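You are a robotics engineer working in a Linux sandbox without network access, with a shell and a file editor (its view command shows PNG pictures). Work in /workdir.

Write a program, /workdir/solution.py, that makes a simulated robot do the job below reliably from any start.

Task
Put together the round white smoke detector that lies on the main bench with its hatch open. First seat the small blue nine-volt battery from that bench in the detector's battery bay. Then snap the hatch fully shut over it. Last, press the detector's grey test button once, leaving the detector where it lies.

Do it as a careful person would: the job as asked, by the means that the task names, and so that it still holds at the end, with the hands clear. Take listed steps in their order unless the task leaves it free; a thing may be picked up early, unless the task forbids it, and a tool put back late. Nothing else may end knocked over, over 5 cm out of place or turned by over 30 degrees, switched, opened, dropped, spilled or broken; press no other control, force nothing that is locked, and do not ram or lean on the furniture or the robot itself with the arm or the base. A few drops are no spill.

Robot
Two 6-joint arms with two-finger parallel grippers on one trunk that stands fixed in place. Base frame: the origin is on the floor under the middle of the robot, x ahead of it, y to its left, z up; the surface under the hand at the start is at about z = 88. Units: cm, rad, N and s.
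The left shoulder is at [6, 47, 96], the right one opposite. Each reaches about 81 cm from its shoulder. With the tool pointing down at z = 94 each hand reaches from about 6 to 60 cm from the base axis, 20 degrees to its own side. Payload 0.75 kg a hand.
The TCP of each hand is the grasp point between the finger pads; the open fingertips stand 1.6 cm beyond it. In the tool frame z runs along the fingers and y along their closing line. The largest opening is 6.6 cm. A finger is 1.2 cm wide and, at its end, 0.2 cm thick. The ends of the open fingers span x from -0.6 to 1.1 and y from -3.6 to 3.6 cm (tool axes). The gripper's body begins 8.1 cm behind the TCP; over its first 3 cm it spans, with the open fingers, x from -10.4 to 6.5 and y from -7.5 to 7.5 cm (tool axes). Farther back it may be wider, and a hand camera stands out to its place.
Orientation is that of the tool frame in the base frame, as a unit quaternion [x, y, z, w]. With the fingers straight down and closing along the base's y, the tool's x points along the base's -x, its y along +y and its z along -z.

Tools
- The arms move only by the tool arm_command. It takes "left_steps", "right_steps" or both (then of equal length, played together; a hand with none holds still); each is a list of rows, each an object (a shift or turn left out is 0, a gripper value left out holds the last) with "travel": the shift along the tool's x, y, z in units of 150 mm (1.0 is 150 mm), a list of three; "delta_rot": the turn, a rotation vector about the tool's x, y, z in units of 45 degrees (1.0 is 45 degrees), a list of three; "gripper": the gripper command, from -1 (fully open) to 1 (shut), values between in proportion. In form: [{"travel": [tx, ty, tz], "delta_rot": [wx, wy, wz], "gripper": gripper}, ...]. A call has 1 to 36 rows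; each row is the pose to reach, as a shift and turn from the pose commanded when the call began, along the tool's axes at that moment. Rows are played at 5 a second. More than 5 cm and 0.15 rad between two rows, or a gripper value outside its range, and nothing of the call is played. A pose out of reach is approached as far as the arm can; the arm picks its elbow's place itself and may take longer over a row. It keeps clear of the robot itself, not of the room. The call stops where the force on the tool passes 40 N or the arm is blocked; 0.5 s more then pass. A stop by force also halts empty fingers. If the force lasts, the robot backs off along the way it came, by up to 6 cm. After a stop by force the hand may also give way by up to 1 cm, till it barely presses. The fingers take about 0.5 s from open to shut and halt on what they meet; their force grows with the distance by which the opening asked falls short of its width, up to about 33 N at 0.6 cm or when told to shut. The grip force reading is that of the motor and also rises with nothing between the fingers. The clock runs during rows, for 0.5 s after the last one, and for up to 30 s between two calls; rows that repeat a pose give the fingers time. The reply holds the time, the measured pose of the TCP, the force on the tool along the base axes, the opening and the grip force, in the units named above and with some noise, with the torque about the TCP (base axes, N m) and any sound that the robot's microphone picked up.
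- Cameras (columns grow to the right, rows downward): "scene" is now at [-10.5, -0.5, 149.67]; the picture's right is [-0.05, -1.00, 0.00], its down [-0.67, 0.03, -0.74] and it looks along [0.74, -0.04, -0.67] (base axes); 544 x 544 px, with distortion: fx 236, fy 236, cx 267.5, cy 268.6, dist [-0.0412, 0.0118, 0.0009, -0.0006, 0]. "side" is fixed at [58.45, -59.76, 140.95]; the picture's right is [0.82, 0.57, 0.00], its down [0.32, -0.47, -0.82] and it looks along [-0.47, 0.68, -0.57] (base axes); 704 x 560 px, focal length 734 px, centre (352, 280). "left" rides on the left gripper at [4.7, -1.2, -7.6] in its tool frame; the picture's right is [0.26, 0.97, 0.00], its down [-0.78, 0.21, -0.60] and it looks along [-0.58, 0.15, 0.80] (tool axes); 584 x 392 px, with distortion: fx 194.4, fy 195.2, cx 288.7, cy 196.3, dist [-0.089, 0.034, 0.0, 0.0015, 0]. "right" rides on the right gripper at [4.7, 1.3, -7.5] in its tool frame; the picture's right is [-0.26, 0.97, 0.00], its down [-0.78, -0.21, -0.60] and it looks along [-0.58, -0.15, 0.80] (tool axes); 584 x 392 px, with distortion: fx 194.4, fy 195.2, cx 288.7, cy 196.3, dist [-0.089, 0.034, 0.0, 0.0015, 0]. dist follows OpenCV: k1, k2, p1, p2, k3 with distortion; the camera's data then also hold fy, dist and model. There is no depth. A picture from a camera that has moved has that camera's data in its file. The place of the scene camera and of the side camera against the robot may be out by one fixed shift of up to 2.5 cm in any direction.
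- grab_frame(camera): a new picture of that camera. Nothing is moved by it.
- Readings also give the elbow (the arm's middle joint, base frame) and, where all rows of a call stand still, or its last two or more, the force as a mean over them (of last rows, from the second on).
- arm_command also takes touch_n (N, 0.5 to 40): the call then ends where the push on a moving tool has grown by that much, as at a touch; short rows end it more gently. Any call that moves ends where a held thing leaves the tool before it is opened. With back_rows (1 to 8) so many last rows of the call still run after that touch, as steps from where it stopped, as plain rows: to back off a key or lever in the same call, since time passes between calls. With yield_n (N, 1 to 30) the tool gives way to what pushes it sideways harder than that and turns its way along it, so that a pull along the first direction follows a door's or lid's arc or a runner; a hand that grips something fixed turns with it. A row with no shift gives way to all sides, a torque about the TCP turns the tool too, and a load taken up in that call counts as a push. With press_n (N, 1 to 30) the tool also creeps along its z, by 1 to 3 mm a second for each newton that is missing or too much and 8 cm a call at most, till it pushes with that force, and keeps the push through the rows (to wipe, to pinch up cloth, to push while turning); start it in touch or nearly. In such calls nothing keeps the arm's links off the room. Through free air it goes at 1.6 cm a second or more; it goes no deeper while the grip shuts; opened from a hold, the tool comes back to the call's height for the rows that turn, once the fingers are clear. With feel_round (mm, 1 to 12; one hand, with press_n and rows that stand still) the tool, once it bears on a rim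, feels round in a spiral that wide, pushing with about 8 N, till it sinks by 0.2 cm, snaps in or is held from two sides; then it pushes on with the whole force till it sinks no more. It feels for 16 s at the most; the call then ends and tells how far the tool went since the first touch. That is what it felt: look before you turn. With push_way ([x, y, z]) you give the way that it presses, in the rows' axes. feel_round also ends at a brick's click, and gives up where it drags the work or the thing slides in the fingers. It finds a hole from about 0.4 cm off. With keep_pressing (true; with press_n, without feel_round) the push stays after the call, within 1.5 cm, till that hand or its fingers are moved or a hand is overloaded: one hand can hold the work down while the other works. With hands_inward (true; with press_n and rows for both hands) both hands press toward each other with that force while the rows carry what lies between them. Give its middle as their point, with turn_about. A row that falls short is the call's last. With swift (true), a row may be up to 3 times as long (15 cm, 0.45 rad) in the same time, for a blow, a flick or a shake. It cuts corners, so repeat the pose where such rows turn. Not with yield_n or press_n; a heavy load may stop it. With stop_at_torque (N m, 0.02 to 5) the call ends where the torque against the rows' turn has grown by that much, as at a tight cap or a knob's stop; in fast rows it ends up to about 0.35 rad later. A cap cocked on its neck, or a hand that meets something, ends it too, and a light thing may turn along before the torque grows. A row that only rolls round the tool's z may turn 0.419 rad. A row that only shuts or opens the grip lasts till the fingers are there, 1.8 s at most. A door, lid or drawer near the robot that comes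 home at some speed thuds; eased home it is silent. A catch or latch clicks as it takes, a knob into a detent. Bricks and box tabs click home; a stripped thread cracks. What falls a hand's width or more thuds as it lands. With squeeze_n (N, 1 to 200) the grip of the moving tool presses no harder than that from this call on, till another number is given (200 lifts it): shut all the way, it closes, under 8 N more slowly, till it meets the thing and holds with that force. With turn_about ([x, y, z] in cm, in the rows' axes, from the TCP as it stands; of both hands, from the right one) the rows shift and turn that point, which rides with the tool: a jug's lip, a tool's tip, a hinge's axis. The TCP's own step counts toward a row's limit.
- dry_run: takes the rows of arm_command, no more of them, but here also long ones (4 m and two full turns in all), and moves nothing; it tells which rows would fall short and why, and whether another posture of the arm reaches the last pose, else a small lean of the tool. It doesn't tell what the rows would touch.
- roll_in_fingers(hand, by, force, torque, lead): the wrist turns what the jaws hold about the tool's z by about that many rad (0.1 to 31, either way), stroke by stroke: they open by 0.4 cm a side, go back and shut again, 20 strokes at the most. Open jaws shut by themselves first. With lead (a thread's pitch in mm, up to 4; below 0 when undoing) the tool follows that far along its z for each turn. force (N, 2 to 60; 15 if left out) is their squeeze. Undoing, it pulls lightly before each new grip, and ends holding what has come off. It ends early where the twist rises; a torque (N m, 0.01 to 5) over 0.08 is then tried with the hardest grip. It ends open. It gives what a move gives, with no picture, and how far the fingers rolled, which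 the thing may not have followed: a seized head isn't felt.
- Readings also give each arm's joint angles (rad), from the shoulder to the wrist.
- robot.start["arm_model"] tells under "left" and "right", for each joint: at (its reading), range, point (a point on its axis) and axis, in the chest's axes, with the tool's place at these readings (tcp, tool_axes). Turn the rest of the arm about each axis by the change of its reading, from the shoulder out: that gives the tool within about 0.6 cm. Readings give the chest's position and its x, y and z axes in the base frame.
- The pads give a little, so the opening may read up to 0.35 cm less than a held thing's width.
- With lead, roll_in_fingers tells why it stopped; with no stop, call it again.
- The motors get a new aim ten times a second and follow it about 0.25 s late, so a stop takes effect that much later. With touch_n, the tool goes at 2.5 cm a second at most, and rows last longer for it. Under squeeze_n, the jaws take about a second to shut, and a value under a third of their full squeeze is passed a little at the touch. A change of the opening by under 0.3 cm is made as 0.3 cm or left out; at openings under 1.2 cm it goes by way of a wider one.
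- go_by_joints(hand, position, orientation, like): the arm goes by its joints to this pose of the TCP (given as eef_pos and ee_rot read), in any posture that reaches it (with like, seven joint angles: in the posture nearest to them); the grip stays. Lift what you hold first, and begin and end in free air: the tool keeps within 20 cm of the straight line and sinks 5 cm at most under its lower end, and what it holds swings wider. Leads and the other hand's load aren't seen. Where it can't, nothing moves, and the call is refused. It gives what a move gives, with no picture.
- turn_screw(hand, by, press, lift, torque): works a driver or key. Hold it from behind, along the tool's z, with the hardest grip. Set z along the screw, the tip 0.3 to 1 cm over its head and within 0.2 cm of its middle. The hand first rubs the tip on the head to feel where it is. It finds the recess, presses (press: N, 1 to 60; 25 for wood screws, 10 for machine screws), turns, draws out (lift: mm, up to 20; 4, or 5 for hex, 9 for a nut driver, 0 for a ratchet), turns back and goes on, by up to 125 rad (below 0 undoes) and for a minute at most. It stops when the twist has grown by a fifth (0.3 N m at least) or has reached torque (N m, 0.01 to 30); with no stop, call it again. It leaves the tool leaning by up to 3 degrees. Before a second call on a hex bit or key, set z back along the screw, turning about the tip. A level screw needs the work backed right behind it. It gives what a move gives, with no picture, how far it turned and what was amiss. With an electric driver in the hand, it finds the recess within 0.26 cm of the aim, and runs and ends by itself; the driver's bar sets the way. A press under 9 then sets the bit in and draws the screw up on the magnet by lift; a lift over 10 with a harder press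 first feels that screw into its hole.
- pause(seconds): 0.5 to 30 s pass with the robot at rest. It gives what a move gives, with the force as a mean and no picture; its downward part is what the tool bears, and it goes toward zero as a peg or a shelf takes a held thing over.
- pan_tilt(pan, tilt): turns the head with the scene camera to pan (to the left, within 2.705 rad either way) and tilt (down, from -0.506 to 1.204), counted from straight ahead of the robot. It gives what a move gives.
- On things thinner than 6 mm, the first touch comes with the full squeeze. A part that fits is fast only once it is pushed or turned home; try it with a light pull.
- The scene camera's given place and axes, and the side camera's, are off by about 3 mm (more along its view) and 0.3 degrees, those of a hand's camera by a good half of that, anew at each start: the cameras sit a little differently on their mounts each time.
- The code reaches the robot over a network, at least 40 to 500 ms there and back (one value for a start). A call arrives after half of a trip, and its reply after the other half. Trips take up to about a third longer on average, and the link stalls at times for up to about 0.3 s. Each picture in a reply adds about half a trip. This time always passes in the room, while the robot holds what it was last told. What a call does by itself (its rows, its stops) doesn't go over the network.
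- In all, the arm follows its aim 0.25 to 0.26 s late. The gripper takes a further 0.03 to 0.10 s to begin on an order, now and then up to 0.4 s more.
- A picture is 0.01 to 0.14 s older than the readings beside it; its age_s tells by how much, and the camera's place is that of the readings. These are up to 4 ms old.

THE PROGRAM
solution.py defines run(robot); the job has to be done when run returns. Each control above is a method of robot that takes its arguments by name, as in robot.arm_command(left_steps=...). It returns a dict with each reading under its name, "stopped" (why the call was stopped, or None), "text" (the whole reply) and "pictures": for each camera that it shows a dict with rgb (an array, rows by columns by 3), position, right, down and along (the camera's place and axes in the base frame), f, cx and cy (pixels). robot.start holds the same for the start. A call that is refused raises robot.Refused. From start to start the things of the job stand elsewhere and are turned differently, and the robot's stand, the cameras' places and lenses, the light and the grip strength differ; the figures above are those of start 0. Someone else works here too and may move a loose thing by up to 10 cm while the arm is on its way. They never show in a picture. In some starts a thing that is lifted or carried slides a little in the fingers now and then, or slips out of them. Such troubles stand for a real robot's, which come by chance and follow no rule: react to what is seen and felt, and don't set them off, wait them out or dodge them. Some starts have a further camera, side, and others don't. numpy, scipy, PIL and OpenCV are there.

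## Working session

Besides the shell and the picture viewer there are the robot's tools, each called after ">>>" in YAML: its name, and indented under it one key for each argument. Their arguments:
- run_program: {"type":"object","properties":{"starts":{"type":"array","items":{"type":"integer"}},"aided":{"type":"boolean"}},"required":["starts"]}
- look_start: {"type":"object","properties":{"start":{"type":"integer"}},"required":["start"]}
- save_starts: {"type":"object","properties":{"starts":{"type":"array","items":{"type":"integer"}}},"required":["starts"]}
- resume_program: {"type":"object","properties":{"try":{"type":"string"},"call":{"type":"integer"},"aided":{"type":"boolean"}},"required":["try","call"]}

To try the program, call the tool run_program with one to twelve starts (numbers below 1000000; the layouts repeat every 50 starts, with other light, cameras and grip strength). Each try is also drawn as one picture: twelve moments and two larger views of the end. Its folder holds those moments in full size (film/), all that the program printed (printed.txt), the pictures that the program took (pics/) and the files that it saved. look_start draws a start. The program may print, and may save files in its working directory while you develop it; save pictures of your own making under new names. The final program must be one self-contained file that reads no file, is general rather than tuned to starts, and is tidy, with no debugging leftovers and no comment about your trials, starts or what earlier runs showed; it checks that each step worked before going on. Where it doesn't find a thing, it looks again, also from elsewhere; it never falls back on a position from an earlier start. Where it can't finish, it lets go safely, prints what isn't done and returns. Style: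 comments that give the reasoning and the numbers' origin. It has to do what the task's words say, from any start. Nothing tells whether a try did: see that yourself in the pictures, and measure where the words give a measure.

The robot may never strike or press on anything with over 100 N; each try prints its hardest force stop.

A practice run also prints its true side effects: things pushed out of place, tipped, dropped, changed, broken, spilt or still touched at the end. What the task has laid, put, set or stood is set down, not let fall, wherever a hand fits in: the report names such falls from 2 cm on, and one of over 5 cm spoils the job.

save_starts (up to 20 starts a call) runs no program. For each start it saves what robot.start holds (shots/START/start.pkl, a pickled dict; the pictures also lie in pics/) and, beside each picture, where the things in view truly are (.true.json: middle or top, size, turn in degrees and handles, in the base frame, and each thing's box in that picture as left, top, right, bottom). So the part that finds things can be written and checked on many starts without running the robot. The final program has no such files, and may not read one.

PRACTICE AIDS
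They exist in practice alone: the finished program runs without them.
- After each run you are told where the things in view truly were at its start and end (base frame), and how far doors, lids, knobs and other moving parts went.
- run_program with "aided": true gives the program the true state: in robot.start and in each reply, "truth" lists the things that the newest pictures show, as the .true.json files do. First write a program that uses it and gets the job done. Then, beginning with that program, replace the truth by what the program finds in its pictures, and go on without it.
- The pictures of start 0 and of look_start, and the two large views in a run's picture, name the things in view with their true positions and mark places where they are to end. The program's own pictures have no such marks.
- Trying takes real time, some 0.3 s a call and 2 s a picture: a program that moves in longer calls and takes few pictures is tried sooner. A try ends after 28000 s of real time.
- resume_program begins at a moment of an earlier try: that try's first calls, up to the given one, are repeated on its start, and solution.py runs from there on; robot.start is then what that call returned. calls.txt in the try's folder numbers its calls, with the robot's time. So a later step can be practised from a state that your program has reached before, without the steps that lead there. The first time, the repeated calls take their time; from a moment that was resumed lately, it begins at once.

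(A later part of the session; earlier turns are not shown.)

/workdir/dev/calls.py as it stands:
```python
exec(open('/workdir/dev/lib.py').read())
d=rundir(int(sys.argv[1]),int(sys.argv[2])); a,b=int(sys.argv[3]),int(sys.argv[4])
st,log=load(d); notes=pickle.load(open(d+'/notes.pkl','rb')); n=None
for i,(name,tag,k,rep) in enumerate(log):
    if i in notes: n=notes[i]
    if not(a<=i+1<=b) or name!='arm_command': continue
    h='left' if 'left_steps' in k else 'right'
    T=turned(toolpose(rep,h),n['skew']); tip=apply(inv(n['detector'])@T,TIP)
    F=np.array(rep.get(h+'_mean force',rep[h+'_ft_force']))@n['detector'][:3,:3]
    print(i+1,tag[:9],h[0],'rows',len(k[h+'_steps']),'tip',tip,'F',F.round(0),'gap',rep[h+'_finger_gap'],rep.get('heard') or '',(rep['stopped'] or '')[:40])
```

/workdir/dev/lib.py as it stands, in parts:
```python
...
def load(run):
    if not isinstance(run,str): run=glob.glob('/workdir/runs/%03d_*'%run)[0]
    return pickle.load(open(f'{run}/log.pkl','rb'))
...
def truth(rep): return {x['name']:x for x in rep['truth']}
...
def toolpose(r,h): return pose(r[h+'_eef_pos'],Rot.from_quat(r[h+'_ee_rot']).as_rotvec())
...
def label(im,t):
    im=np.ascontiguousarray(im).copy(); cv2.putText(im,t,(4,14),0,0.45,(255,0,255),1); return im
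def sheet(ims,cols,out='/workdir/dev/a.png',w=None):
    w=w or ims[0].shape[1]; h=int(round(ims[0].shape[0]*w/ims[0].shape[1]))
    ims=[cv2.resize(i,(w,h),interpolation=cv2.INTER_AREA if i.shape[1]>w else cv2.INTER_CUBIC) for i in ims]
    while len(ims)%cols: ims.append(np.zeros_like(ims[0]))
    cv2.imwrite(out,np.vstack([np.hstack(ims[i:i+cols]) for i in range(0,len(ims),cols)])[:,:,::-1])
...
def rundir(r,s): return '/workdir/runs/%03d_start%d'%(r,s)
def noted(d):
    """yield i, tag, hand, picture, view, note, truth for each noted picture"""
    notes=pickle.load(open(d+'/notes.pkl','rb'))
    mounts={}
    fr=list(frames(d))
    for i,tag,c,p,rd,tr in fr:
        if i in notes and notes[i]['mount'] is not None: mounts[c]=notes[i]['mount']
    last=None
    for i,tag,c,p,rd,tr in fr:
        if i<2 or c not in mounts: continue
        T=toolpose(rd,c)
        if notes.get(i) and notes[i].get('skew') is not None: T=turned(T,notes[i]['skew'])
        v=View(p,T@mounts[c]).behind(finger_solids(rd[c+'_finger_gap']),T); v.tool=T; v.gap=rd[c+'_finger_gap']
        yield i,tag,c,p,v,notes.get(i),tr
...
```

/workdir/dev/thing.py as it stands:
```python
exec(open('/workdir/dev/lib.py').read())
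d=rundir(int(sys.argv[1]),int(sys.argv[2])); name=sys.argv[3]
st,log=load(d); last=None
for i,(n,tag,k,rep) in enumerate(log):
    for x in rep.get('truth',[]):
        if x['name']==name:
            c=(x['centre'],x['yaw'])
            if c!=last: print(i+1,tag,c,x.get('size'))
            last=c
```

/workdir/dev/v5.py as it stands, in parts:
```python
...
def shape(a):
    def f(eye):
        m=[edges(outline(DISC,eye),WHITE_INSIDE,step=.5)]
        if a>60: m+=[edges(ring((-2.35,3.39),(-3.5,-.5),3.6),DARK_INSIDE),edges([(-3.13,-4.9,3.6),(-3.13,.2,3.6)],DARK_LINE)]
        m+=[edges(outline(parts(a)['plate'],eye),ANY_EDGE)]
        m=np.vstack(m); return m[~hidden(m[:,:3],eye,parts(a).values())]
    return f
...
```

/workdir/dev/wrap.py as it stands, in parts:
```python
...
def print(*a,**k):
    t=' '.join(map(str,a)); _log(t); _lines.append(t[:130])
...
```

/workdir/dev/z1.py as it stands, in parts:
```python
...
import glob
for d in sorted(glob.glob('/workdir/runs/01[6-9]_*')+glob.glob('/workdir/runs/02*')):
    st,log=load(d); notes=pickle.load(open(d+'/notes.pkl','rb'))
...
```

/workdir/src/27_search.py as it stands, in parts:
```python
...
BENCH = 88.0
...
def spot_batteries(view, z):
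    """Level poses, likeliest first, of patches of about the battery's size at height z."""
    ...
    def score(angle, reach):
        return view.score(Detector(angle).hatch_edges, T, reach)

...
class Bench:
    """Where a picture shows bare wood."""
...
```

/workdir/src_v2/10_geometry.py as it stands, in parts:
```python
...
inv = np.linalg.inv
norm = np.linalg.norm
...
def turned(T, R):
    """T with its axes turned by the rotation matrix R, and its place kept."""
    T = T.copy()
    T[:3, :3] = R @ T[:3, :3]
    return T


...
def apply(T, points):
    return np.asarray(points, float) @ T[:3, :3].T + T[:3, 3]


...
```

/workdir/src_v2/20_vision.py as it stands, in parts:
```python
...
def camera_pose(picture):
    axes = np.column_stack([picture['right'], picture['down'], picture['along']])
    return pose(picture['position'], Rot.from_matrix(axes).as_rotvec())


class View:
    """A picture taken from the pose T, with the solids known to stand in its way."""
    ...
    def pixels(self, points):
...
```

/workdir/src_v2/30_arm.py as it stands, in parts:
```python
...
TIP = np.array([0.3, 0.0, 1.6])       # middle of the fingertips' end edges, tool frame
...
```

```bash
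cd /workdir && cat runs/019_start28/trace.txt | cut -c1-220 | head -120
```

```text
>> survey #2 t=0
>> inspect_detector #6 t=8
 #8 r inspect_d=True g6.6 d [35.1 4.3 87.3] y-87 | - | T [15.3 4.0 0.8] y-106 l0 d [35.0 5.0] y-90 h105
>> locate_battery #8 t=14
>> inspect_detector #12 t=28
 #15 l inspect_d=True g6.6 d [34.7 5.6 86.6] y-95 | - | T [15.3 4.0 0.8] y-106 l0 d [35.0 5.0] y-90 h105
#18 locate_battery row 32 (row 32: the arm would meet the robot's body; short by 0.2 cm and 0.087 rad)
#19 locate_battery row 1 (row 1: the arm would meet the robot's body; short by 0.2 cm and 0.105 rad)
>> survey #20 t=60
#21 survey row 1 (row 1: the arm would meet the robot's body; short by 1.3 cm and 0.052 rad)
>> inspect_detector #23 t=64
#24 inspect_detector row 1 (row 1: the arm would meet the robot's body; short by 3.8 cm and 0.087 rad)
#26 inspect_detector row 1 (row 1: the arm would meet the robot's body; short by 2.6 cm and 0.105 rad)
 #27 l inspect_d=Fals g6.6 d [34.7 5.6 86.6] y-95 | - | T [15.3 4.0 0.8] y-106 l0 d [35.0 5.0] y-90 h105
>> survey #27 t=68
#28 survey row 1 (row 1: the arm would meet the robot's body; short by 1.2 cm and 0.052 rad)
>> inspect_detector #30 t=71
#31 inspect_detector row 1 (row 1: the arm would meet the robot's body; short by 3.8 cm and 0.087 rad)
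#33 inspect_detector row 1 (row 1: the arm would meet the robot's body; short by 2.8 cm and 0.105 rad)
 #34 l inspect_d=Fals g6.6 d [34.7 5.6 86.6] y-95 | - | T [15.3 4.0 0.8] y-106 l0 d [35.0 5.0] y-90 h105
>> inspect_detector #34 t=75
#35 inspect_detector row 1 (row 1: the arm would meet the robot's body; short by 1.2 cm and 0.052 rad)
 #37 r inspect_d=True g6.6 d [35.1 4.3 87.3] y-87 | - | T [15.3 4.0 0.8] y-106 l0 d [35.0 5.0] y-90 h105
>> inspect_detector #37 t=82
#40 inspect_detector row 1 (row 1: the arm would meet the robot's body; short by 3.8 cm and 0.087 rad)
#42 inspect_detector row 1 (row 1: the arm would meet the robot's body; short by 2.7 cm and 0.105 rad)
 #43 l inspect_d=Fals g6.6 d [35.1 4.3 87.3] y-87 | - | T [15.3 4.0 0.8] y-106 l0 d [35.0 5.0] y-90 h105
>> survey #43 t=94
#44 survey row 1 (row 1: the arm would meet the robot's body; short by 1.1 cm and 0.052 rad)
>> inspect_detector #46 t=97
#47 inspect_detector row 1 (row 1: the arm would meet the robot's body; short by 3.9 cm and 0.087 rad)
#49 inspect_detector row 1 (row 1: the arm would meet the robot's body; short by 2.7 cm and 0.087 rad)
 #50 l inspect_d=Fals g6.6 d [35.1 4.3 87.3] y-87 | - | T [15.3 4.0 0.8] y-106 l0 d [35.0 5.0] y-90 h105
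>> inspect_detector #50 t=101
#51 inspect_detector row 1 (row 1: the arm would meet the robot's body; short by 1.2 cm and 0.052 rad)
 #53 r inspect_d=True g6.6 d [34.9 4.5 87.2] y-87 | - | T [15.3 4.0 0.8] y-106 l0 d [35.0 5.0] y-90 h105
>> survey #53 t=109
>> inspect_detector #56 t=118
 #58 r inspect_d=True g6.6 d [35.1 4.2 87.3] y-86 | - | T [15.3 4.0 0.8] y-106 l0 d [35.0 5.0] y-90 h105
>> survey #66 t=165
>> inspect_detector #69 t=174
 #71 r inspect_d=True g6.6 d [34.9 4.4 87.2] y-87 | - | T [15.3 4.0 0.8] y-106 l0 d [35.0 5.0] y-90 h105
 #73 r locate_ba=None g6.6 d [34.9 4.4 87.2] y-87 | [14.8 2.8 1.4] y-107 l6 | T [15.3 4.0 0.8] y-106 l0 d [35.0 5.0] y-90 h105
>> plan #73 t=184
   plan right yaw 0 tilt 14 [26.0 -7.0 88.0] y-80 l0
>> pick #73 t=184
 #75 r look=True g4.5 d [35.0 4.2 87.8] y-88 | [15.3 4.0 0.3] y-106 l3 | T [15.3 4.0 0.8] y-106 l0 d [35.0 5.0] y-90 h105
 #77 r look=Fals g4.5 d [35.0 4.2 87.8] y-88 | [15.3 3.8 0.8] y-106 l4 | T [15.3 4.0 0.8] y-106 l0 d [35.0 5.0] y-90 h105
 #79 r look=Fals g4.5 d [35.0 4.2 87.8] y-88 | [15.4 3.9 0.8] y-106 l3 | T [15.3 4.0 0.8] y-106 l0 d [35.0 5.0] y-90 h105
 #82 r look=Fals g2.5 d [35.0 4.2 87.8] y-88 | [15.4 3.9 3.2] y-106 l1 | T [15.3 4.0 3.3] y-106 l1 d [35.0 5.0] y-90 h105
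>> set_down #82 t=205
 #84 r look=Fals g2.5 d [35.0 4.2 87.8] y-88 | [11.1 -9.5 2.5] y7 l1 | T [11.2 -10.0 2.4] y9 l1 d [35.0 5.0] y-90 h105
 #88 r look=Fals g4.4 d [35.0 4.2 87.8] y-88 | [11.0 -9.4 0.9] y8 l3 | T [11.0 -10.0 0.8] y9 l0 d [35.0 5.0] y-90 h105
>> plan #88 t=221
   plan right yaw 90 tilt 33 -
>> pick #88 t=221
 #91 r look=True g6.6 d [36.3 3.8 87.6] y-91 | [10.9 -10.0 1.0] y9 l2 | T [11.0 -10.0 0.8] y9 l0 d [35.0 5.0] y-90 h105
 #93 r look=True g6.6 d [36.6 3.9 87.8] y-90 | [11.0 -10.0 1.0] y9 l1 | T [11.0 -10.0 0.8] y9 l0 d [35.0 5.0] y-90 h105
 #95 r look=Fals g6.6 d [36.6 3.9 87.8] y-90 | [10.9 -10.0 1.0] y9 l0 | T [11.0 -10.0 0.8] y9 l0 d [35.0 5.0] y-90 h105
 #98 r look=True g4.8 d [36.6 3.9 87.6] y-91 | [11.1 -9.9 3.5] y9 l1 | T [11.1 -9.9 3.3] y9 l0 d [35.0 5.0] y-90 h105
>> insert #98 t=242
 #100 r look=True g4.8 d [36.1 3.8 87.7] y-91 | [0.3 -7.8 5.1] y1 l1 | T [0.4 -7.9 5.0] y1 l1 d [35.0 5.0] y-90 h105
 #102 r look=True g4.8 d [36.0 3.9 87.7] y-91 | [0.3 -2.1 5.1] y-0 l0 | T [0.4 -2.2 5.1] y0 l1 d [35.0 5.0] y-90 h105
 #104 r look=True g4.8 d [36.0 3.9 87.7] y-90 | [0.3 -2.0 4.2] y-0 l1 | T [0.3 -2.0 4.2] y0 l1 d [35.0 5.0] y-90 h105
 #106 r look=True g4.8 d [36.0 3.9 87.7] y-91 | [0.3 -1.9 4.0] y0 l0 | T [0.4 -1.9 3.9] y0 l1 d [35.0 5.0] y-90 h105
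 #110 r look=True g6.6 d [35.9 3.7 87.6] y-90 | [-0.0 -1.8 2.0] y-0 l3 | T [-0.0 -1.9 2.0] y0 l0 d [34.9 4.8] y-90 h105
>> push_home #110 t=263
 #115 r look=True g6.6 d [35.9 3.8 87.6] y-90 | [-0.1 -1.8 2.1] y-0 l3 | T [-0.0 -2.0 2.0] y0 l0 d [35.0 5.0] y-90 h105
>> shut_hatch #115 t=275
>> sweep_hatch #115 t=275
 #119 r see_hatch=17.0 g6.6 d [36.0 3.9 87.2] y-90 | [-0.0 -1.9 2.5] y-1 l3 | T [-0.0 -2.0 2.0] y0 l0 d [35.0 5.0] y-90 h14
#121 shut_hatch click
 #124 r see_hatch=1.0 g6.6 d [36.0 3.9 87.3] y-89 | [0.0 -1.9 2.4] y-1 l3 | T [-0.0 -2.0 2.0] y0 l0 d [34.9 4.9] y-89 h-0
>> press_button #124 t=305
 #126 r see_detec=Fals g0.0 d [36.0 3.9 87.3] y-89 | [0.0 -1.9 2.4] y-1 l3 | T [-0.0 -2.0 2.0] y0 l0 d [34.9 4.9] y-89 h-0
Trying again: the detector is not where it was.
>> let_go #126 t=310
>> inspect_detector #127 t=313
 #130 r inspect_d=True g6.6 d [36.6 3.9 87.5] y-91 | [0.0 -2.5 2.1] y0 l3 | T [-0.0 -2.0 2.0] y0 l0 d [34.9 4.9] y-89 h-0
>> press_button #130 t=317
 #133 r see_detec=Fals g0.0 d [36.6 3.9 87.5] y-91 | [0.0 -2.5 2.1] y0 l3 | T [-0.0 -2.0 2.0] y0 l0 d [34.9 4.9] y-89 h-0
Trying again: the detector is not where it was.
>> let_go #133 t=323
>> inspect_detector #134 t=326
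 #137 r inspect_d=True g6.5 d [36.5 3.9 87.5] y-91 | [0.0 -2.3 2.2] y0 l3 | T [-0.0 -2.0 2.0] y0 l0 d [34.9 4.9] y-89 h-0
>> press_button #137 t=330
 #140 r see_detec=Fals g0.0 d [36.5 3.9 87.5] y-91 | [0.0 -2.3 2.2] y0 l3 | T [-0.0 -2.0 2.0] y0 l0 d [34.9 4.9] y-89 h-0
Not done: pressing the test button; the detector is not where it was.
>> let_go #140 t=336
```

```bash
cd /workdir && cat > dev/raw.py <<'E'
exec(open('/workdir/dev/lib.py').read())
r,s=int(sys.argv[1]),int(sys.argv[2]); want=[int(x)-1 for x in sys.argv[3].split(',')]
st,log=load(rundir(r,s))
ims=[]
for i in want:
    for c,p in log[i][3]['pictures'].items():
        im=p['rgb']
        if im.shape[0]!=392: im=np.pad(cv2.resize(im,(392,392)),((0,0),(0,192),(0,0)))
        ims.append(label(im,f'#{i+1} {c} {log[i][1]}'))
sheet(ims,min(3,len(ims)))
E
python3 dev/raw.py 19 28 6,8,10,12,73,126
```

```text
(no output)
```

View /workdir/dev/a.png

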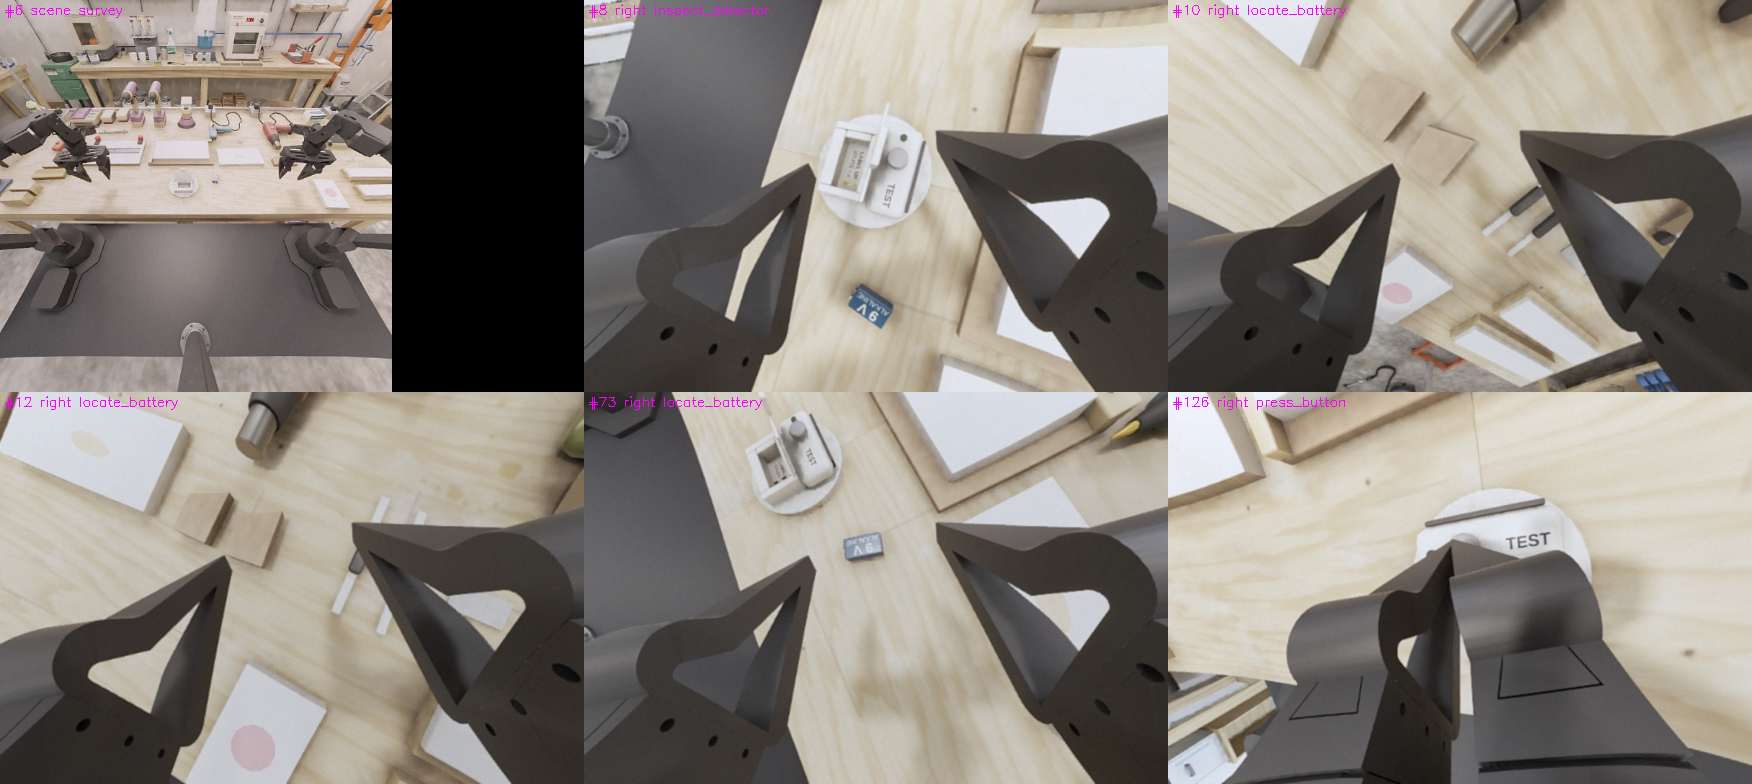

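```bash
cd /workdir && cat > dev/t1.py <<'E'
exec(open('/workdir/dev/lib.py').read())
st,log=load(rundir(19,28))
for i in list(range(14,27)):
    n,tag,k,rep=log[i]
    if n!='arm_command': continue
    h='left' if 'left_steps' in k else 'right'
    T=toolpose(rep,h)
    print(i+1,h,len(k[h+'_steps']),'pos',T[:3,3],'z',T[:3,2],'x',T[:3,0],'q',rep[h+'_joint angles'],'elbow',rep[h+'_elbow'],'stopped',rep['stopped'])
print(log[17][3]['text']); print({k:v for k,v in log[17][3].items() if k not in('pictures','text','truth')})
print(st['arm_model']['left']['range'])
p=log[5][3]['pictures']['scene']; v=View(p,camera_pose(p))
for T in spot_batteries(v,BENCH+1): print(T[:3,3],v.score(battery_outline,T))
print(truth(log[5][3])['nine-volt battery'])
uv=v.pixels(np.array([truth(log[5][3])['nine-volt battery']['centre']]))[0].astype(int)
sheet([cv2.resize(p['rgb'][uv[1]-30:uv[1]+30,uv[0]-30:uv[0]+30],(480,480),interpolation=cv2.INTER_CUBIC)],1)
E
python3 dev/t1.py; python3 dev/calls.py 19 31 41 50; python3 dev/thing.py 19 31 "smoke detector"; python3 dev/calls.py 19 36 58 70; python3 dev/thing.py 19 36 "smoke detector"
```

```text
16 left 23 pos [ 13.42  56.63 101.77] z [ 0.23 -0.05 -0.97] x [ 0.91 -0.34  0.23] q [-1.314, -0.869, 0.0, 2.398, 0.239, 1.599, 1.482] elbow [1.19, 28.6, 119.89] stopped None
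18 left 36 pos [  7.12  55.65 101.8 ] z [-0.43  0.29 -0.86] x [-0.81  0.3   0.5 ] q [-0.281, -0.906, 0.0, 2.487, -0.436, 1.897, -0.737] elbow [-13.19, 41.5, 119.18] stopped None
19 left 21 pos [  7.1   55.65 101.78] z [-0.43  0.3  -0.85] x [-0.81  0.29  0.51] q [-0.279, -0.908, 0.0, 2.489, -0.436, 1.897, -0.737] elbow [-13.19, 41.5, 119.18] stopped None
21 left 29 pos [  7.08  55.64 101.76] z [-0.43  0.29 -0.85] x [-0.81  0.3   0.51] q [-0.279, -0.908, 0.0, 2.491, -0.436, 1.897, -0.737] elbow [-13.19, 41.5, 119.18] stopped None
24 left 17 pos [  7.03  55.62 101.72] z [-0.43  0.29 -0.85] x [-0.81  0.3   0.51] q [-0.279, -0.908, 0.0, 2.491, -0.436, 1.899, -0.737] elbow [-13.2, 41.5, 119.1] stopped None
26 left 23 pos [  7.01  55.62 101.71] z [-0.43  0.29 -0.85] x [-0.81  0.3   0.51] q [-0.279, -0.909, 0.0, 2.492, -0.436, 1.899, -0.737] elbow [-13.2, 41.5, 119.1] stopped None
clock: 59.0
left_eef_pos: [7.12, 55.65, 101.8]
left_ee_rot: [0.184, 0.946, 0.107, -0.246]
left_ft_force: [8.7, 6.0, 3.9]
left_ft_torque: [-0.02, -0.39, -0.15]
left_finger_gap: 6.6
left_gripper_force: 0.0
left_joint angles: [-0.281, -0.906, 0.0, 2.487, -0.436, 1.897, -0.737]
left_elbow: [-13.19, 41.5, 119.18]
left hand out of reach, approached as far as the arm can: row 32 (row 32: the arm would meet the robot's body; short by 0.2 cm and 0.087 rad)
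right_eef_pos: [24.27, -32.71, 107.95]
right_ee_rot: [0.003, 1.0, -0.024, -0.001]
right_ft_force: [2.6, 2.4, -0.3]
right_ft_torque: [0.11, -0.07, -0.01]
right_finger_gap: 6.6
right_gripper_force: 0.1
right_joint angles: [0.696, -0.396, 0.0, 1.902, -0.037, 1.669, 0.696]
right_elbow: [1.29, -50.89, 125.99]
left joints allow a turn about the tool's z of: [2.269, 0.0]
chest position: [0.02, 0.0, 95.99]
chest axes: [[1.0, 0.0, 0.0], [0.0, 1.0, 0.0], [0.0, 0.0, 1.0]]
head pan, tilt: [0.0, 0.948]
{'stopped': None, 'clock': 59.0, 'left_eef_pos': [7.12, 55.65, 101.8], 'left_ee_rot': [0.184, 0.946, 0.107, -0.246], 'left_ft_force': [8.7, 6.0, 3.9], 'left_ft_torque': [-0.02, -0.39, -0.15], 'left_finger_gap': 6.6, 'left_gripper_force': 0.0, 'left_joint angles': [-0.281, -0.906, 0.0, 2.487, -0.436, 1.897, -0.737], 'left_elbow': [-13.19, 41.5, 119.18], 'left hand out of reach, approached as far as the arm can': "row 32 (row 32: the arm would meet the robot's body; short by 0.2 cm and 0.087 rad)", 'right_eef_pos': [24.27, -32.71, 107.95], 'right_ee_rot': [0.003, 1.0, -0.024, -0.001], 'right_ft_force': [2.6, 2.4, -0.3], 'right_ft_torque': [0.11, -0.07, -0.01], 'right_finger_gap': 6.6, 'right_gripper_force': 0.1, 'right_joint angles': [0.696, -0.396, 0.0, 1.902, -0.037, 1.669, 0.696], 'right_elbow': [1.29, -50.89, 125.99], "left joints allow a turn about the tool's z of": [2.269, 0.0], 'chest position': [0.02, 0.0, 95.99], 'chest axes': [[1.0, 0.0, 0.0], [0.0, 1.0, 0.0], [0.0, 0.0, 1.0]], 'head pan, tilt': [0.0, 0.948]}
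[[-3.05433, 3.05433], [-1.81514, 1.22173], [0.0, 0.0], [0.03491, 3.10669], [-3.05433, 3.05433], [-1.8326, 2.19911], [-3.05433, 3.05433]]
[ 51.89 -54.18  88.52] 0.33808760442895447
[10.69 56.76 88.93] 0.22129826932528507
[55.44 51.74 88.99] 0.13054618152432113
{'name': 'nine-volt battery', 'centre': [39.0, -10.3, 88.8], 'size': [4.8, 2.6, 1.7], 'yaw': 164.0, 'tilt': 0, 'foot_top_z': [88.0, 89.7]}
41 sweep_hat r rows 36 tip [ 0.07 -3.16  8.65] F [ 2. -2. -9.] gap 0.0  
42 shut_hatc r rows 14 tip [ 0.19 -1.8   8.97] F [ 24. -10.  -7.] gap 6.59  
44 shut_hatc r rows 6 tip [-0.07 -5.74  5.95] F [27. -9. -6.] gap 0.0  
45 shut_hatc r rows 10 tip [-0.26 -5.66  4.68] F [-13.   4.  20.] gap 0.0 click 
46 shut_hatc r rows 4 tip [ 0.06 -5.8   4.71] F [25. -8. -3.] gap 0.0  
47 shut_hatc r rows 6 tip [-0.06 -1.82  8.81] F [ 5. -2. -9.] gap 6.55  
49 press_but r rows 12 tip [-0.84  2.96  6.57] F [-28.  13.   3.] gap 0.0  
1  ([35.0, 5.0, 89.8], -90.0) [14.0, 14.0, 3.6]
36 push_home ([35.1, 5.1, 89.8], -90.0) [14.0, 14.0, 3.6]
45 shut_hatch ([35.1, 5.2, 89.8], -90.0) [14.0, 14.0, 3.6]
46 shut_hatch ([35.0, 5.0, 89.8], -89.0) [14.0, 14.0, 3.6]
47 shut_hatch ([35.1, 6.2, 89.8], -96.0) [14.0, 14.0, 3.6]
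53 press_button ([35.0, 6.2, 89.8], -96.0) [14.0, 14.0, 3.6]
58 insert l rows 8 tip [ 0.5  -8.03  5.08] F [14.  4. -1.] gap 4.76  
60 insert l rows 11 tip [ 0.13 -2.26  4.98] F [-10.  -7.  -0.] gap 4.76  
62 insert l rows 3 tip [ 0.14 -1.93  5.15] F [-11.  -8.  -3.] gap 4.76  
64 insert l rows 4 tip [ 0.41 -1.94  3.72] F [-1.  0.  5.] gap 4.76  
66 insert l rows 3 tip [ 0.45 -1.99  4.01] F [ 0. -0.  2.] gap 5.14  
67 insert l rows 5 tip [ 0.22 -2.09  5.76] F [ 1.  2. -8.] gap 5.14  
68 insert l rows 5 tip [ 0.02 -6.57  6.7 ] F [12.  8. -2.] gap 6.54  
70 push_home l rows 5 tip [ 2.09 -1.76  5.75] F [-13.  -6.  -3.] gap 0.0  
1  ([40.0, 15.0, 89.8], -90.0) [14.0, 14.0, 3.6]
66 insert ([39.1, 15.6, 89.8], -83.0) [14.0, 14.0, 3.6]
71 push_home ([39.2, 15.6, 89.8], -83.0) [14.0, 14.0, 3.6]
80 shut_hatch ([39.2, 15.5, 89.8], -82.0) [14.0, 14.0, 3.6]
81 shut_hatch ([39.2, 15.5, 89.8], -83.0) [14.0, 14.0, 3.6]
88 press_button ([39.2, 15.6, 89.8], -82.0) [14.0, 14.0, 3.6]
```

View /workdir/dev/a.png

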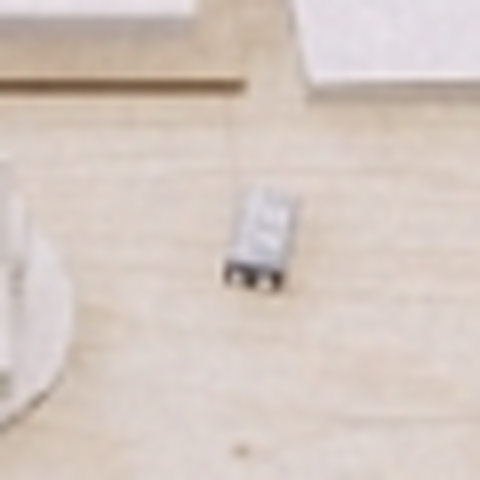

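```bash
cd /workdir && cat > dev/t2.py <<'E'
exec(open('/workdir/dev/lib.py').read())
rows=[]
for d in sorted(glob.glob('/workdir/runs/01[6-9]_*')+glob.glob('/workdir/runs/0[2-9]*')):
    if len(sys.argv)>1 and int(d.split('/')[-1][:3])<int(sys.argv[1]): continue
    try: st,log=load(d); notes=pickle.load(open(d+'/notes.pkl','rb'))
    except Exception as e: continue
    n=None; tr={}
    for i,(name,tag,k,rep) in enumerate(log):
        if i in notes: n=notes[i]
        before=dict(tr)
        if 'truth' in rep: tr.update(truth(rep))
        if tag=='insert' and name=='arm_command' and n and n['held'] is not None and 'smoke detector' in tr:
            h='left' if 'left_steps' in k else 'right'; r=k[h+'_steps']
            if len(r)==3 and 'gripper' in r[0] and norm(r[0]['travel'])==0:
                B=inv(n['detector'])@n['battery']; Tt=B@inv(n['held']); tip=apply(Tt,TIP)
                low=apply(Tt,[(x,y,1.6) for x in(-0.2,0.85) for y in(-2.5,2.5)])
                after=inv(n['detector'])@turned(toolpose(rep,h),n['skew'])
                a,b=before['smoke detector'],tr['smoke detector']
                bt=tr['nine-volt battery']
                rows.append((low[:,2].min(),f"{d[-12:]:12} {h[0]} bat {B[:3,3]} tip {tip} low {low[:,2].min():.2f} dtip {apply(after,TIP)-tip} gap {rep[h+'_finger_gap']} det {np.subtract(b['centre'],a['centre'])[:2]} {b['yaw']-a['yaw']:.0f} tilt {bt['tilt']}"))
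                n=None
for _,t in sorted(rows): print(t)
E
python3 dev/t2.py
```

```text
/016_start21 r bat [ 0.36 -1.85  3.8 ] tip [ 0.41 -1.79  3.64] low 3.33 dtip [-0.01 -0.    0.05] gap 5.21 det [0. 0.] 0 tilt 6
/018_start27 l bat [ 0.39 -2.11  4.09] tip [ 0.4  -2.2   3.73] low 3.38 dtip [-0.   -0.02 -0.04] gap 5.17 det [0.  0.1] 0 tilt 5
/017_start13 r bat [ 0.31 -1.93  3.8 ] tip [ 0.37 -2.02  3.72] low 3.49 dtip [ 0.08 -0.03  0.19] gap 5.35 det [0. 0.] 0 tilt 0
/019_start36 l bat [ 0.35 -1.98  3.77] tip [ 0.35 -1.98  3.7 ] low 3.49 dtip [ 0.1  -0.01  0.3 ] gap 5.14 det [-0.9  0.6] 7 tilt 0
/019_start35 r bat [ 0.36 -1.92  3.84] tip [ 0.41 -1.99  3.75] low 3.52 dtip [ 0.04 -0.05  0.04] gap 5.26 det [ 0.  -0.1] 0 tilt 0
/019_start37 r bat [ 0.37 -1.82  3.88] tip [ 0.41 -1.85  3.8 ] low 3.52 dtip [-0.01 -0.04 -0.11] gap 5.24 det [0. 0.] 0 tilt 0
/017_start14 l bat [ 0.19 -1.82  4.03] tip [ 0.18 -1.84  3.77] low 3.54 dtip [-0.02 -0.05 -0.05] gap 5.28 det [0.  0.3] -1 tilt 0
/017_start17 l bat [ 0.48 -2.03  4.07] tip [ 0.45 -1.94  3.8 ] low 3.55 dtip [ 0.07 -0.01 -0.08] gap 5.38 det [0.2 0.1] 5 tilt 0
/017_start18 r bat [ 0.45 -1.92  3.96] tip [ 0.48 -1.78  3.91] low 3.59 dtip [-0.01  0.08  0.25] gap 5.36 det [ 0.  -0.2] 1 tilt 0
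/018_start25 r bat [ 0.34 -2.02  4.03] tip [ 0.36 -1.98  3.97] low 3.60 dtip [ 0.04 -0.08 -0.13] gap 5.18 det [ 0.  -0.2] 1 tilt 0
/019_start39 r bat [ 0.33 -1.92  4.02] tip [ 0.4  -1.8   3.85] low 3.61 dtip [-0.04 -0.01  0.02] gap 5.15 det [0.  0.1] -1 tilt 0
/018_start20 r bat [ 0.49 -1.92  3.96] tip [ 0.56 -1.73  3.87] low 3.63 dtip [-0.05 -0.04  0.1 ] gap 5.15 det [0.  0.1] 0 tilt 0
/019_start33 l bat [ 0.17 -2.    3.86] tip [ 0.18 -1.92  4.01] low 3.64 dtip [ 0.11 -0.01  0.06] gap 5.15 det [-0.1  0.1] 0 tilt 0
s/016_start7 l bat [ 0.18 -1.91  4.17] tip [ 0.17 -2.14  3.88] low 3.65 dtip [0.01 0.   0.02] gap 5.34 det [0.  0.1] 0 tilt 0
s/017_start4 r bat [ 0.4  -1.95  4.  ] tip [ 0.44 -1.98  3.89] low 3.66 dtip [ 0.03 -0.04  0.07] gap 5.37 det [ 0.  -0.1] 0 tilt 0
/019_start34 l bat [ 0.3  -1.95  3.94] tip [ 0.29 -2.12  3.95] low 3.66 dtip [0.   0.02 0.03] gap 5.17 det [0.  0.2] -1 tilt 0
/018_start11 l bat [ 0.33 -1.97  3.98] tip [ 0.31 -2.07  3.99] low 3.67 dtip [-0.02  0.02 -0.03] gap 5.18 det [0.1 0. ] 1 tilt 0
/019_start22 l bat [ 0.32 -1.94  4.03] tip [ 0.29 -1.84  3.91] low 3.67 dtip [-0.01  0.03  0.  ] gap 5.14 det [0. 0.] 0 tilt 0
/019_start28 r bat [ 0.33 -1.85  3.96] tip [ 0.37 -1.91  3.98] low 3.70 dtip [ 0.09 -0.06 -0.23] gap 5.23 det [0. 0.] 0 tilt 0
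/019_start32 r bat [ 0.17 -1.85  4.03] tip [ 0.21 -1.86  4.03] low 3.74 dtip [ 0.03  0.05 -0.05] gap 5.18 det [0.1 0.3] -1 tilt 0
/016_start30 r bat [ 0.49 -1.86  4.06] tip [ 0.54 -1.76  4.03] low 3.75 dtip [-0.01 -0.06  0.01] gap 5.36 det [0. 0.] 0 tilt 28
/017_start11 l bat [ 0.39 -1.98  4.13] tip [ 0.37 -2.12  4.1 ] low 3.77 dtip [0.   0.04 0.03] gap 5.38 det [0. 0.] 0 tilt 0
s/017_start8 r bat [ 0.39 -2.    4.1 ] tip [ 0.45 -2.09  4.08] low 3.83 dtip [-0.05  0.   -0.14] gap 5.34 det [ 0.  -0.1] 0 tilt 0
/019_start38 l bat [ 0.18 -1.86  3.92] tip [ 0.16 -1.65  4.07] low 3.85 dtip [-0.04 -0.02 -0.03] gap 5.14 det [0. 0.] 0 tilt 0
/018_start13 r bat [ 0.03 -1.88  4.21] tip [ 0.08 -1.79  4.1 ] low 3.86 dtip [-0.01 -0.04 -0.33] gap 5.16 det [0. 0.] 0 tilt 0
/019_start31 r bat [ 0.44 -1.88  3.98] tip [ 0.5  -1.76  4.08] low 3.87 dtip [0.2  0.04 0.08] gap 5.18 det [0. 0.] 0 tilt 0
/016_start16 r bat [ 0.43 -2.    4.01] tip [ 0.45 -2.01  4.33] low 3.87 dtip [-0.02 -0.01 -0.03] gap 5.34 det [0. 0.] 0 tilt 27
/018_start17 l bat [ 0.36 -1.82  4.21] tip [ 0.34 -2.07  4.13] low 3.87 dtip [ 0.03 -0.01 -0.05] gap 5.13 det [0.  0.1] 0 tilt 0
s/017_start1 r bat [ 0.36 -1.81  4.37] tip [ 0.41 -1.58  4.14] low 3.88 dtip [-0.02 -0.    0.01] gap 5.36 det [0.  0.1] 0 tilt 0
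s/016_start5 l bat [ 0.51 -1.9   4.14] tip [ 0.5  -1.95  4.14] low 3.92 dtip [-0.05 -0.02 -0.09] gap 5.35 det [0. 0.] 0 tilt 27
/019_start29 r bat [ 0.4  -2.07  4.  ] tip [ 0.43 -1.9   4.22] low 3.93 dtip [-0.   -0.01 -0.01] gap 5.15 det [0. 0.] 0 tilt 0
s/017_start9 r bat [ 0.5  -2.06  4.09] tip [ 0.53 -2.06  4.24] low 3.95 dtip [-0.02 -0.08 -0.02] gap 5.35 det [0. 0.] 0 tilt 27
s/017_start6 l bat [ 0.14 -1.95  4.1 ] tip [ 0.12 -2.05  4.21] low 3.95 dtip [ 0.05  0.   -0.05] gap 5.35 det [0. 0.] 0 tilt 0
/018_start24 r bat [ 0.08 -1.82  4.2 ] tip [ 0.12 -1.77  4.25] low 3.96 dtip [-0.03  0.03  0.03] gap 5.17 det [0. 0.] 0 tilt 0
/017_start12 r bat [ 0.4  -1.93  4.3 ] tip [ 0.46 -1.87  4.23] low 4.02 dtip [-0.01 -0.02 -0.15] gap 5.35 det [0. 0.] 0 tilt 28
/018_start22 l bat [ 0.19 -1.71  4.33] tip [ 0.18 -1.75  4.4 ] low 4.08 dtip [-0.05  0.   -0.08] gap 5.14 det [0. 0.] 0 tilt 90
s/018_start6 l bat [ 0.24 -1.95  4.22] tip [ 0.22 -2.01  4.32] low 4.08 dtip [ 0.01  0.02 -0.09] gap 5.15 det [0. 0.] 0 tilt 0
/018_start26 l bat [ 0.27 -1.81  4.32] tip [ 0.26 -1.76  4.43] low 4.10 dtip [-0.01  0.   -0.02] gap 5.16 det [0.  0.1] 0 tilt 0
/018_start19 l bat [ 0.39 -2.    4.4 ] tip [ 0.35 -1.89  4.36] low 4.13 dtip [-0.07 -0.04 -0.29] gap 5.14 det [0. 0.] 0 tilt 0
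/018_start23 l bat [ 0.21 -2.01  4.13] tip [ 0.17 -1.92  4.46] low 4.17 dtip [-0.   -0.04 -0.05] gap 5.14 det [0. 0.] 0 tilt 0
s/017_start0 r bat [ 0.25 -1.94  4.19] tip [ 0.31 -1.97  4.41] low 4.19 dtip [ 0.07  0.01 -0.04] gap 5.36 det [0. 0.] 0 tilt 0
s/016_start3 r bat [ 0.3  -1.81  4.34] tip [ 0.34 -1.75  4.61] low 4.27 dtip [ 0.02 -0.02 -0.22] gap 5.33 det [0. 0.] 0 tilt 0
```

```bash
cd /workdir && cat > dev/t3.py <<'E'
exec(open('/workdir/dev/lib.py').read())
out=[]
for d in sorted(glob.glob('/workdir/runs/01[4-9]_*')+glob.glob('/workdir/runs/0[2-9]*')):
    try: st,log=load(d)
    except Exception: continue
    for i,(n,tag,k,rep) in enumerate(log):
        if 'scene' in rep['pictures'] and 'truth' in rep and 'nine-volt battery' in truth(rep):
            out.append((d[-11:],i+1,rep['pictures']['scene'],truth(rep))); break
pickle.dump(out,open('/workdir/dev/scenes.pkl','wb'))
for d,i,p,tr in out:
    v=View(p,camera_pose(p)); b=np.array(tr['nine-volt battery']['centre'])
    B=Bench(v); xs=B.places[B.room>1][:,0]
    print(d,i,'edge %.0f'%xs.min(),b[:2],' | '.join('%s %.2f %s'%('OK' if norm(T[:2,3]-b[:2])<5 else '--',v.score(battery_outline,T),T[:2,3].round()) for T in spot_batteries(v,BENCH+1)[:4]))
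E
python3 dev/t3.py; ls shots | wc -l
```

```text
/014_start1 6 edge 32 [ 40.6 -30.7] OK 0.93 [ 42. -30.] | -- 0.53 [ 22. -45.] | -- 0.45 [ 23. -64.] | -- 0.42 [54. 66.]
014_start10 6 edge 28 [ 38.6 -11.6] OK 0.59 [ 40. -10.] | -- 0.54 [ 19. -46.] | -- 0.31 [ 79. -55.] | -- 0.18 [ 6. 51.]
014_start15 6 edge 27 [ 29.8 -12.6] OK 0.87 [ 31. -12.] | -- 0.54 [ 19. -46.] | -- 0.34 [52. 65.] | -- 0.28 [76. 57.]
014_start16 6 edge 32 [32.5 -5.7] OK 0.71 [33. -6.] | -- 0.64 [ 23. -64.] | -- 0.53 [ 21. -44.] | -- 0.31 [ 22. -56.]
014_start26 6 edge 32 [49.5 -7. ] OK 0.55 [51. -7.] | -- 0.45 [ 22. -40.] | -- 0.43 [ 24. -61.] | -- 0.28 [ 55. -65.]
014_start30 6 edge 33 [ 51.3 -10.6] OK 0.64 [ 53. -10.] | -- 0.57 [ 23. -64.] | -- 0.52 [ 21. -46.] | -- 0.42 [51. 47.]
/014_start5 6 edge 28 [44.6 -1.1] OK 0.73 [46. -0.] | -- 0.53 [ 19. -41.] | -- 0.37 [ 81. -45.] | -- 0.17 [  5. -50.]
/014_start7 6 edge 34 [ 46.9 -12.6] -- 0.53 [ 22. -44.] | OK 0.49 [ 51. -13.] | -- 0.44 [ 24. -64.] | -- 0.20 [ 62. -53.]
015_start10 6 edge 28 [ 38.6 -11.6] OK 0.62 [ 40. -10.] | -- 0.55 [ 19. -46.] | -- 0.31 [ 79. -55.] | -- 0.16 [ 6. 50.]
015_start15 6 edge 27 [ 29.8 -12.6] OK 0.88 [ 31. -12.] | -- 0.53 [ 19. -46.] | -- 0.29 [53. 66.] | -- 0.28 [76. 57.]
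015_start16 6 edge 32 [32.5 -5.7] OK 0.72 [33. -6.] | -- 0.62 [ 23. -64.] | -- 0.53 [ 21. -44.] | -- 0.25 [ 14. -37.]
/015_start2 6 edge 26 [ 46.6 -29.9] OK 0.77 [ 47. -30.] | -- 0.54 [ 18. -46.] | -- 0.34 [ 18. -64.] | -- 0.28 [ 13. -36.]
015_start30 6 edge 33 [ 51.3 -10.6] OK 0.64 [ 53. -10.] | -- 0.53 [ 23. -64.] | -- 0.52 [ 21. -46.] | -- 0.40 [51. 47.]
/015_start5 6 edge 28 [44.6 -1.1] OK 0.73 [47. -0.] | -- 0.53 [ 19. -41.] | -- 0.32 [54. 55.] | -- 0.19 [  5. -50.]
016_start16 6 edge 32 [32.5 -5.7] OK 0.73 [33. -6.] | -- 0.60 [ 23. -64.] | -- 0.54 [ 21. -44.] | -- 0.30 [ 22. -57.]
016_start21 6 edge 23 [ 32.6 -15.5] OK 0.83 [ 35. -17.] | -- 0.36 [ 76. -53.] | -- 0.31 [ 56. -66.] | -- 0.24 [64. 66.]
/016_start3 6 edge 28 [ 41.9 -18.9] OK 0.79 [ 44. -19.] | -- 0.54 [ 19. -44.] | -- 0.36 [ 80. -51.] | -- 0.19 [57. 54.]
016_start30 6 edge 33 [ 51.3 -10.6] OK 0.64 [ 53. -10.] | -- 0.53 [ 21. -46.] | -- 0.53 [ 23. -64.] | -- 0.39 [51. 47.]
/016_start5 6 edge 28 [44.6 -1.1] OK 0.73 [46. -0.] | -- 0.53 [ 19. -41.] | -- 0.39 [ 81. -45.] | -- 0.20 [56. 57.]
/016_start7 6 edge 34 [ 46.9 -12.6] -- 0.53 [ 22. -44.] | OK 0.49 [ 51. -13.] | -- 0.45 [ 24. -64.] | -- 0.21 [ 58. -67.]
/017_start0 6 edge 28 [ 29.1 -27.3] OK 0.93 [ 31. -29.] | -- 0.52 [ 19. -47.] | -- 0.32 [ 7. 48.] | -- 0.25 [ 55. -56.]
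/017_start1 6 edge 32 [ 40.6 -30.7] OK 0.93 [ 42. -30.] | -- 0.53 [ 22. -45.] | -- 0.45 [ 23. -64.] | -- 0.28 [ 56. -64.]
017_start11 6 edge 22 [43.6 -9.5] OK 0.62 [ 45. -10.] | -- 0.38 [ 54. -54.] | -- 0.30 [52. 69.] | -- 0.29 [ 74. -47.]
017_start12 6 edge 22 [ 38.2 -22.2] OK 0.89 [ 40. -23.] | -- 0.37 [71. 29.] | -- 0.32 [ 75. -56.] | -- 0.24 [ 56. -68.]
017_start13 6 edge 28 [ 43.9 -23.8] OK 0.90 [ 46. -25.] | -- 0.53 [ 19. -47.] | -- 0.36 [77. 56.] | -- 0.26 [ 52. -53.]
017_start14 6 edge 26 [ 34.3 -13.9] OK 0.80 [ 34. -14.] | -- 0.53 [ 18. -42.] | -- 0.31 [ 78. -47.]
017_start17 6 edge 26 [ 41.7 -15.4] OK 0.79 [ 42. -16.] | -- 0.46 [ 49. -68.] | -- 0.43 [ 19. -38.] | -- 0.41 [ 49. -47.]
017_start18 6 edge 28 [ 35.  -15.4] OK 0.79 [ 37. -17.] | -- 0.53 [ 19. -45.] | -- 0.21 [  6. -51.] | -- 0.19 [ 6. 48.]
/017_start4 6 edge 22 [ 36.5 -20.7] OK 0.86 [ 38. -21.] | -- 0.31 [ 7. 50.] | -- 0.31 [13. 58.] | -- 0.30 [ 74. -50.]
/017_start6 6 edge 27 [ 29.5 -13.4] OK 0.85 [ 31. -14.] | -- 0.53 [ 19. -40.] | -- 0.28 [ 6. 48.] | -- 0.23 [14. 52.]
/017_start8 6 edge 27 [ 29.4 -15.3] OK 0.87 [ 30. -14.] | -- 0.53 [ 19. -46.] | -- 0.34 [76. 59.] | -- 0.29 [ 80. -56.]
/017_start9 6 edge 32 [ 36.7 -14.5] OK 0.82 [ 37. -14.] | -- 0.53 [ 21. -44.] | -- 0.42 [ 23. -63.] | -- 0.25 [  5. -48.]
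018_start11 6 edge 22 [43.6 -9.5] OK 0.62 [ 45. -10.] | -- 0.42 [ 53. -54.] | -- 0.29 [ 74. -47.] | -- 0.26 [52. 69.]
018_start13 6 edge 28 [ 43.9 -23.8] OK 0.88 [ 46. -25.] | -- 0.52 [ 19. -47.] | -- 0.35 [77. 56.] | -- 0.29 [ 80. -58.]
018_start17 6 edge 26 [ 41.7 -15.4] OK 0.79 [ 42. -16.] | -- 0.43 [ 19. -38.] | -- 0.42 [ 49. -47.] | -- 0.41 [79. -2.]
018_start19 6 edge 26 [36.7 -7.2] OK 0.68 [37. -7.] | -- 0.51 [ 18. -42.] | -- 0.23 [13. 53.] | -- 0.21 [53. 51.]
018_start20 6 edge 23 [ 37.9 -18.6] OK 0.74 [ 40. -19.] | -- 0.32 [  9. -65.] | -- 0.32 [10. 66.] | -- 0.29 [ 56. -51.]
018_start22 6 edge 32 [ 44.1 -12.6] OK 0.65 [ 46. -13.] | -- 0.57 [ 24. -62.] | -- 0.53 [ 21. -42.] | -- 0.42 [ 50. -48.]
018_start23 6 edge 21 [ 36.9 -11.1] OK 0.74 [ 37. -11.] | -- 0.49 [74. -7.] | -- 0.28 [54. 63.] | -- 0.28 [ 73. -45.]
018_start24 6 edge 28 [ 36.  -10.6] OK 0.67 [ 37. -10.] | -- 0.55 [ 19. -43.] | -- 0.29 [ 7. 50.] | -- 0.02 [69.  3.]
018_start25 6 edge 21 [ 42.3 -23.4] OK 0.76 [ 43. -23.] | -- 0.45 [ 74. -11.] | -- 0.29 [  6. -64.] | -- 0.28 [ 73. -51.]
018_start26 6 edge 32 [49.5 -7. ] OK 0.55 [51. -7.] | -- 0.52 [ 22. -41.] | -- 0.36 [ 52. -47.] | -- 0.32 [ 24. -60.]
018_start27 6 edge 28 [ 34.7 -14.4] OK 0.86 [ 37. -15.] | -- 0.53 [ 19. -41.] | -- 0.35 [54. 63.] | -- 0.26 [  6. -50.]
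/018_start6 6 edge 27 [ 29.5 -13.4] OK 0.87 [ 31. -14.] | -- 0.53 [ 19. -39.] | -- 0.24 [14. 52.] | -- 0.22 [  6. -50.]
019_start22 6 edge 32 [ 44.1 -12.6] OK 0.64 [ 46. -13.] | -- 0.56 [ 24. -61.] | -- 0.53 [ 21. -42.] | -- 0.28 [ 52. -64.]
019_start28 6 edge 21 [ 39.  -10.3] -- 0.34 [ 52. -54.] | -- 0.22 [11. 57.] | -- 0.13 [55. 52.]
019_start29 6 edge 26 [ 33.  -21.2] OK 0.80 [ 34. -21.] | -- 0.53 [ 19. -44.] | -- 0.43 [ 79. -11.] | -- 0.39 [53. 55.]
019_start31 6 edge 22 [ 36.4 -25.2] OK 0.89 [ 38. -26.] | -- 0.41 [71. 34.] | -- 0.31 [ 74. -50.] | -- 0.18 [55. 65.]
019_start32 6 edge 22 [ 26.5 -15.5] OK 0.93 [ 27. -15.] | -- 0.40 [70. 35.] | -- 0.40 [ 8. 65.] | -- 0.39 [ 54. -55.]
019_start33 6 edge 34 [42.2 -8. ] OK 0.69 [45. -8.] | -- 0.62 [ 24. -63.] | -- 0.55 [ 22. -44.] | -- 0.44 [ 9. 65.]
019_start34 6 edge 32 [ 37.9 -20.7] OK 0.81 [ 39. -20.] | -- 0.53 [ 21. -41.] | -- 0.41 [ 24. -60.] | -- 0.26 [ 23. -52.]
019_start35 6 edge 32 [ 43.  -24.3] OK 0.91 [ 44. -26.] | -- 0.59 [ 23. -66.] | -- 0.54 [ 21. -47.] | -- 0.26 [ 14. -38.]
019_start36 7 edge 26 [ 33.5 -14.2] OK 0.85 [ 34. -14.] | -- 0.42 [ 19. -38.] | -- 0.24 [ 79. -42.] | -- 0.01 [64.  6.]
019_start37 6 edge 28 [ 27.  -17.8] OK 0.86 [ 28. -19.] | -- 0.43 [ 19. -43.] | -- 0.39 [52. 47.] | -- 0.27 [  6. -51.]
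019_start38 6 edge 23 [ 41.7 -15.5] OK 0.68 [ 44. -15.] | -- 0.33 [ 75. -44.] | -- 0.26 [ 54. -52.] | -- 0.24 [71. 40.]
019_start39 6 edge 34 [ 49.2 -23.9] OK 0.77 [ 52. -25.] | -- 0.53 [ 22. -47.] | -- 0.43 [ 24. -66.] | -- 0.37 [ 54. -50.]
40
```

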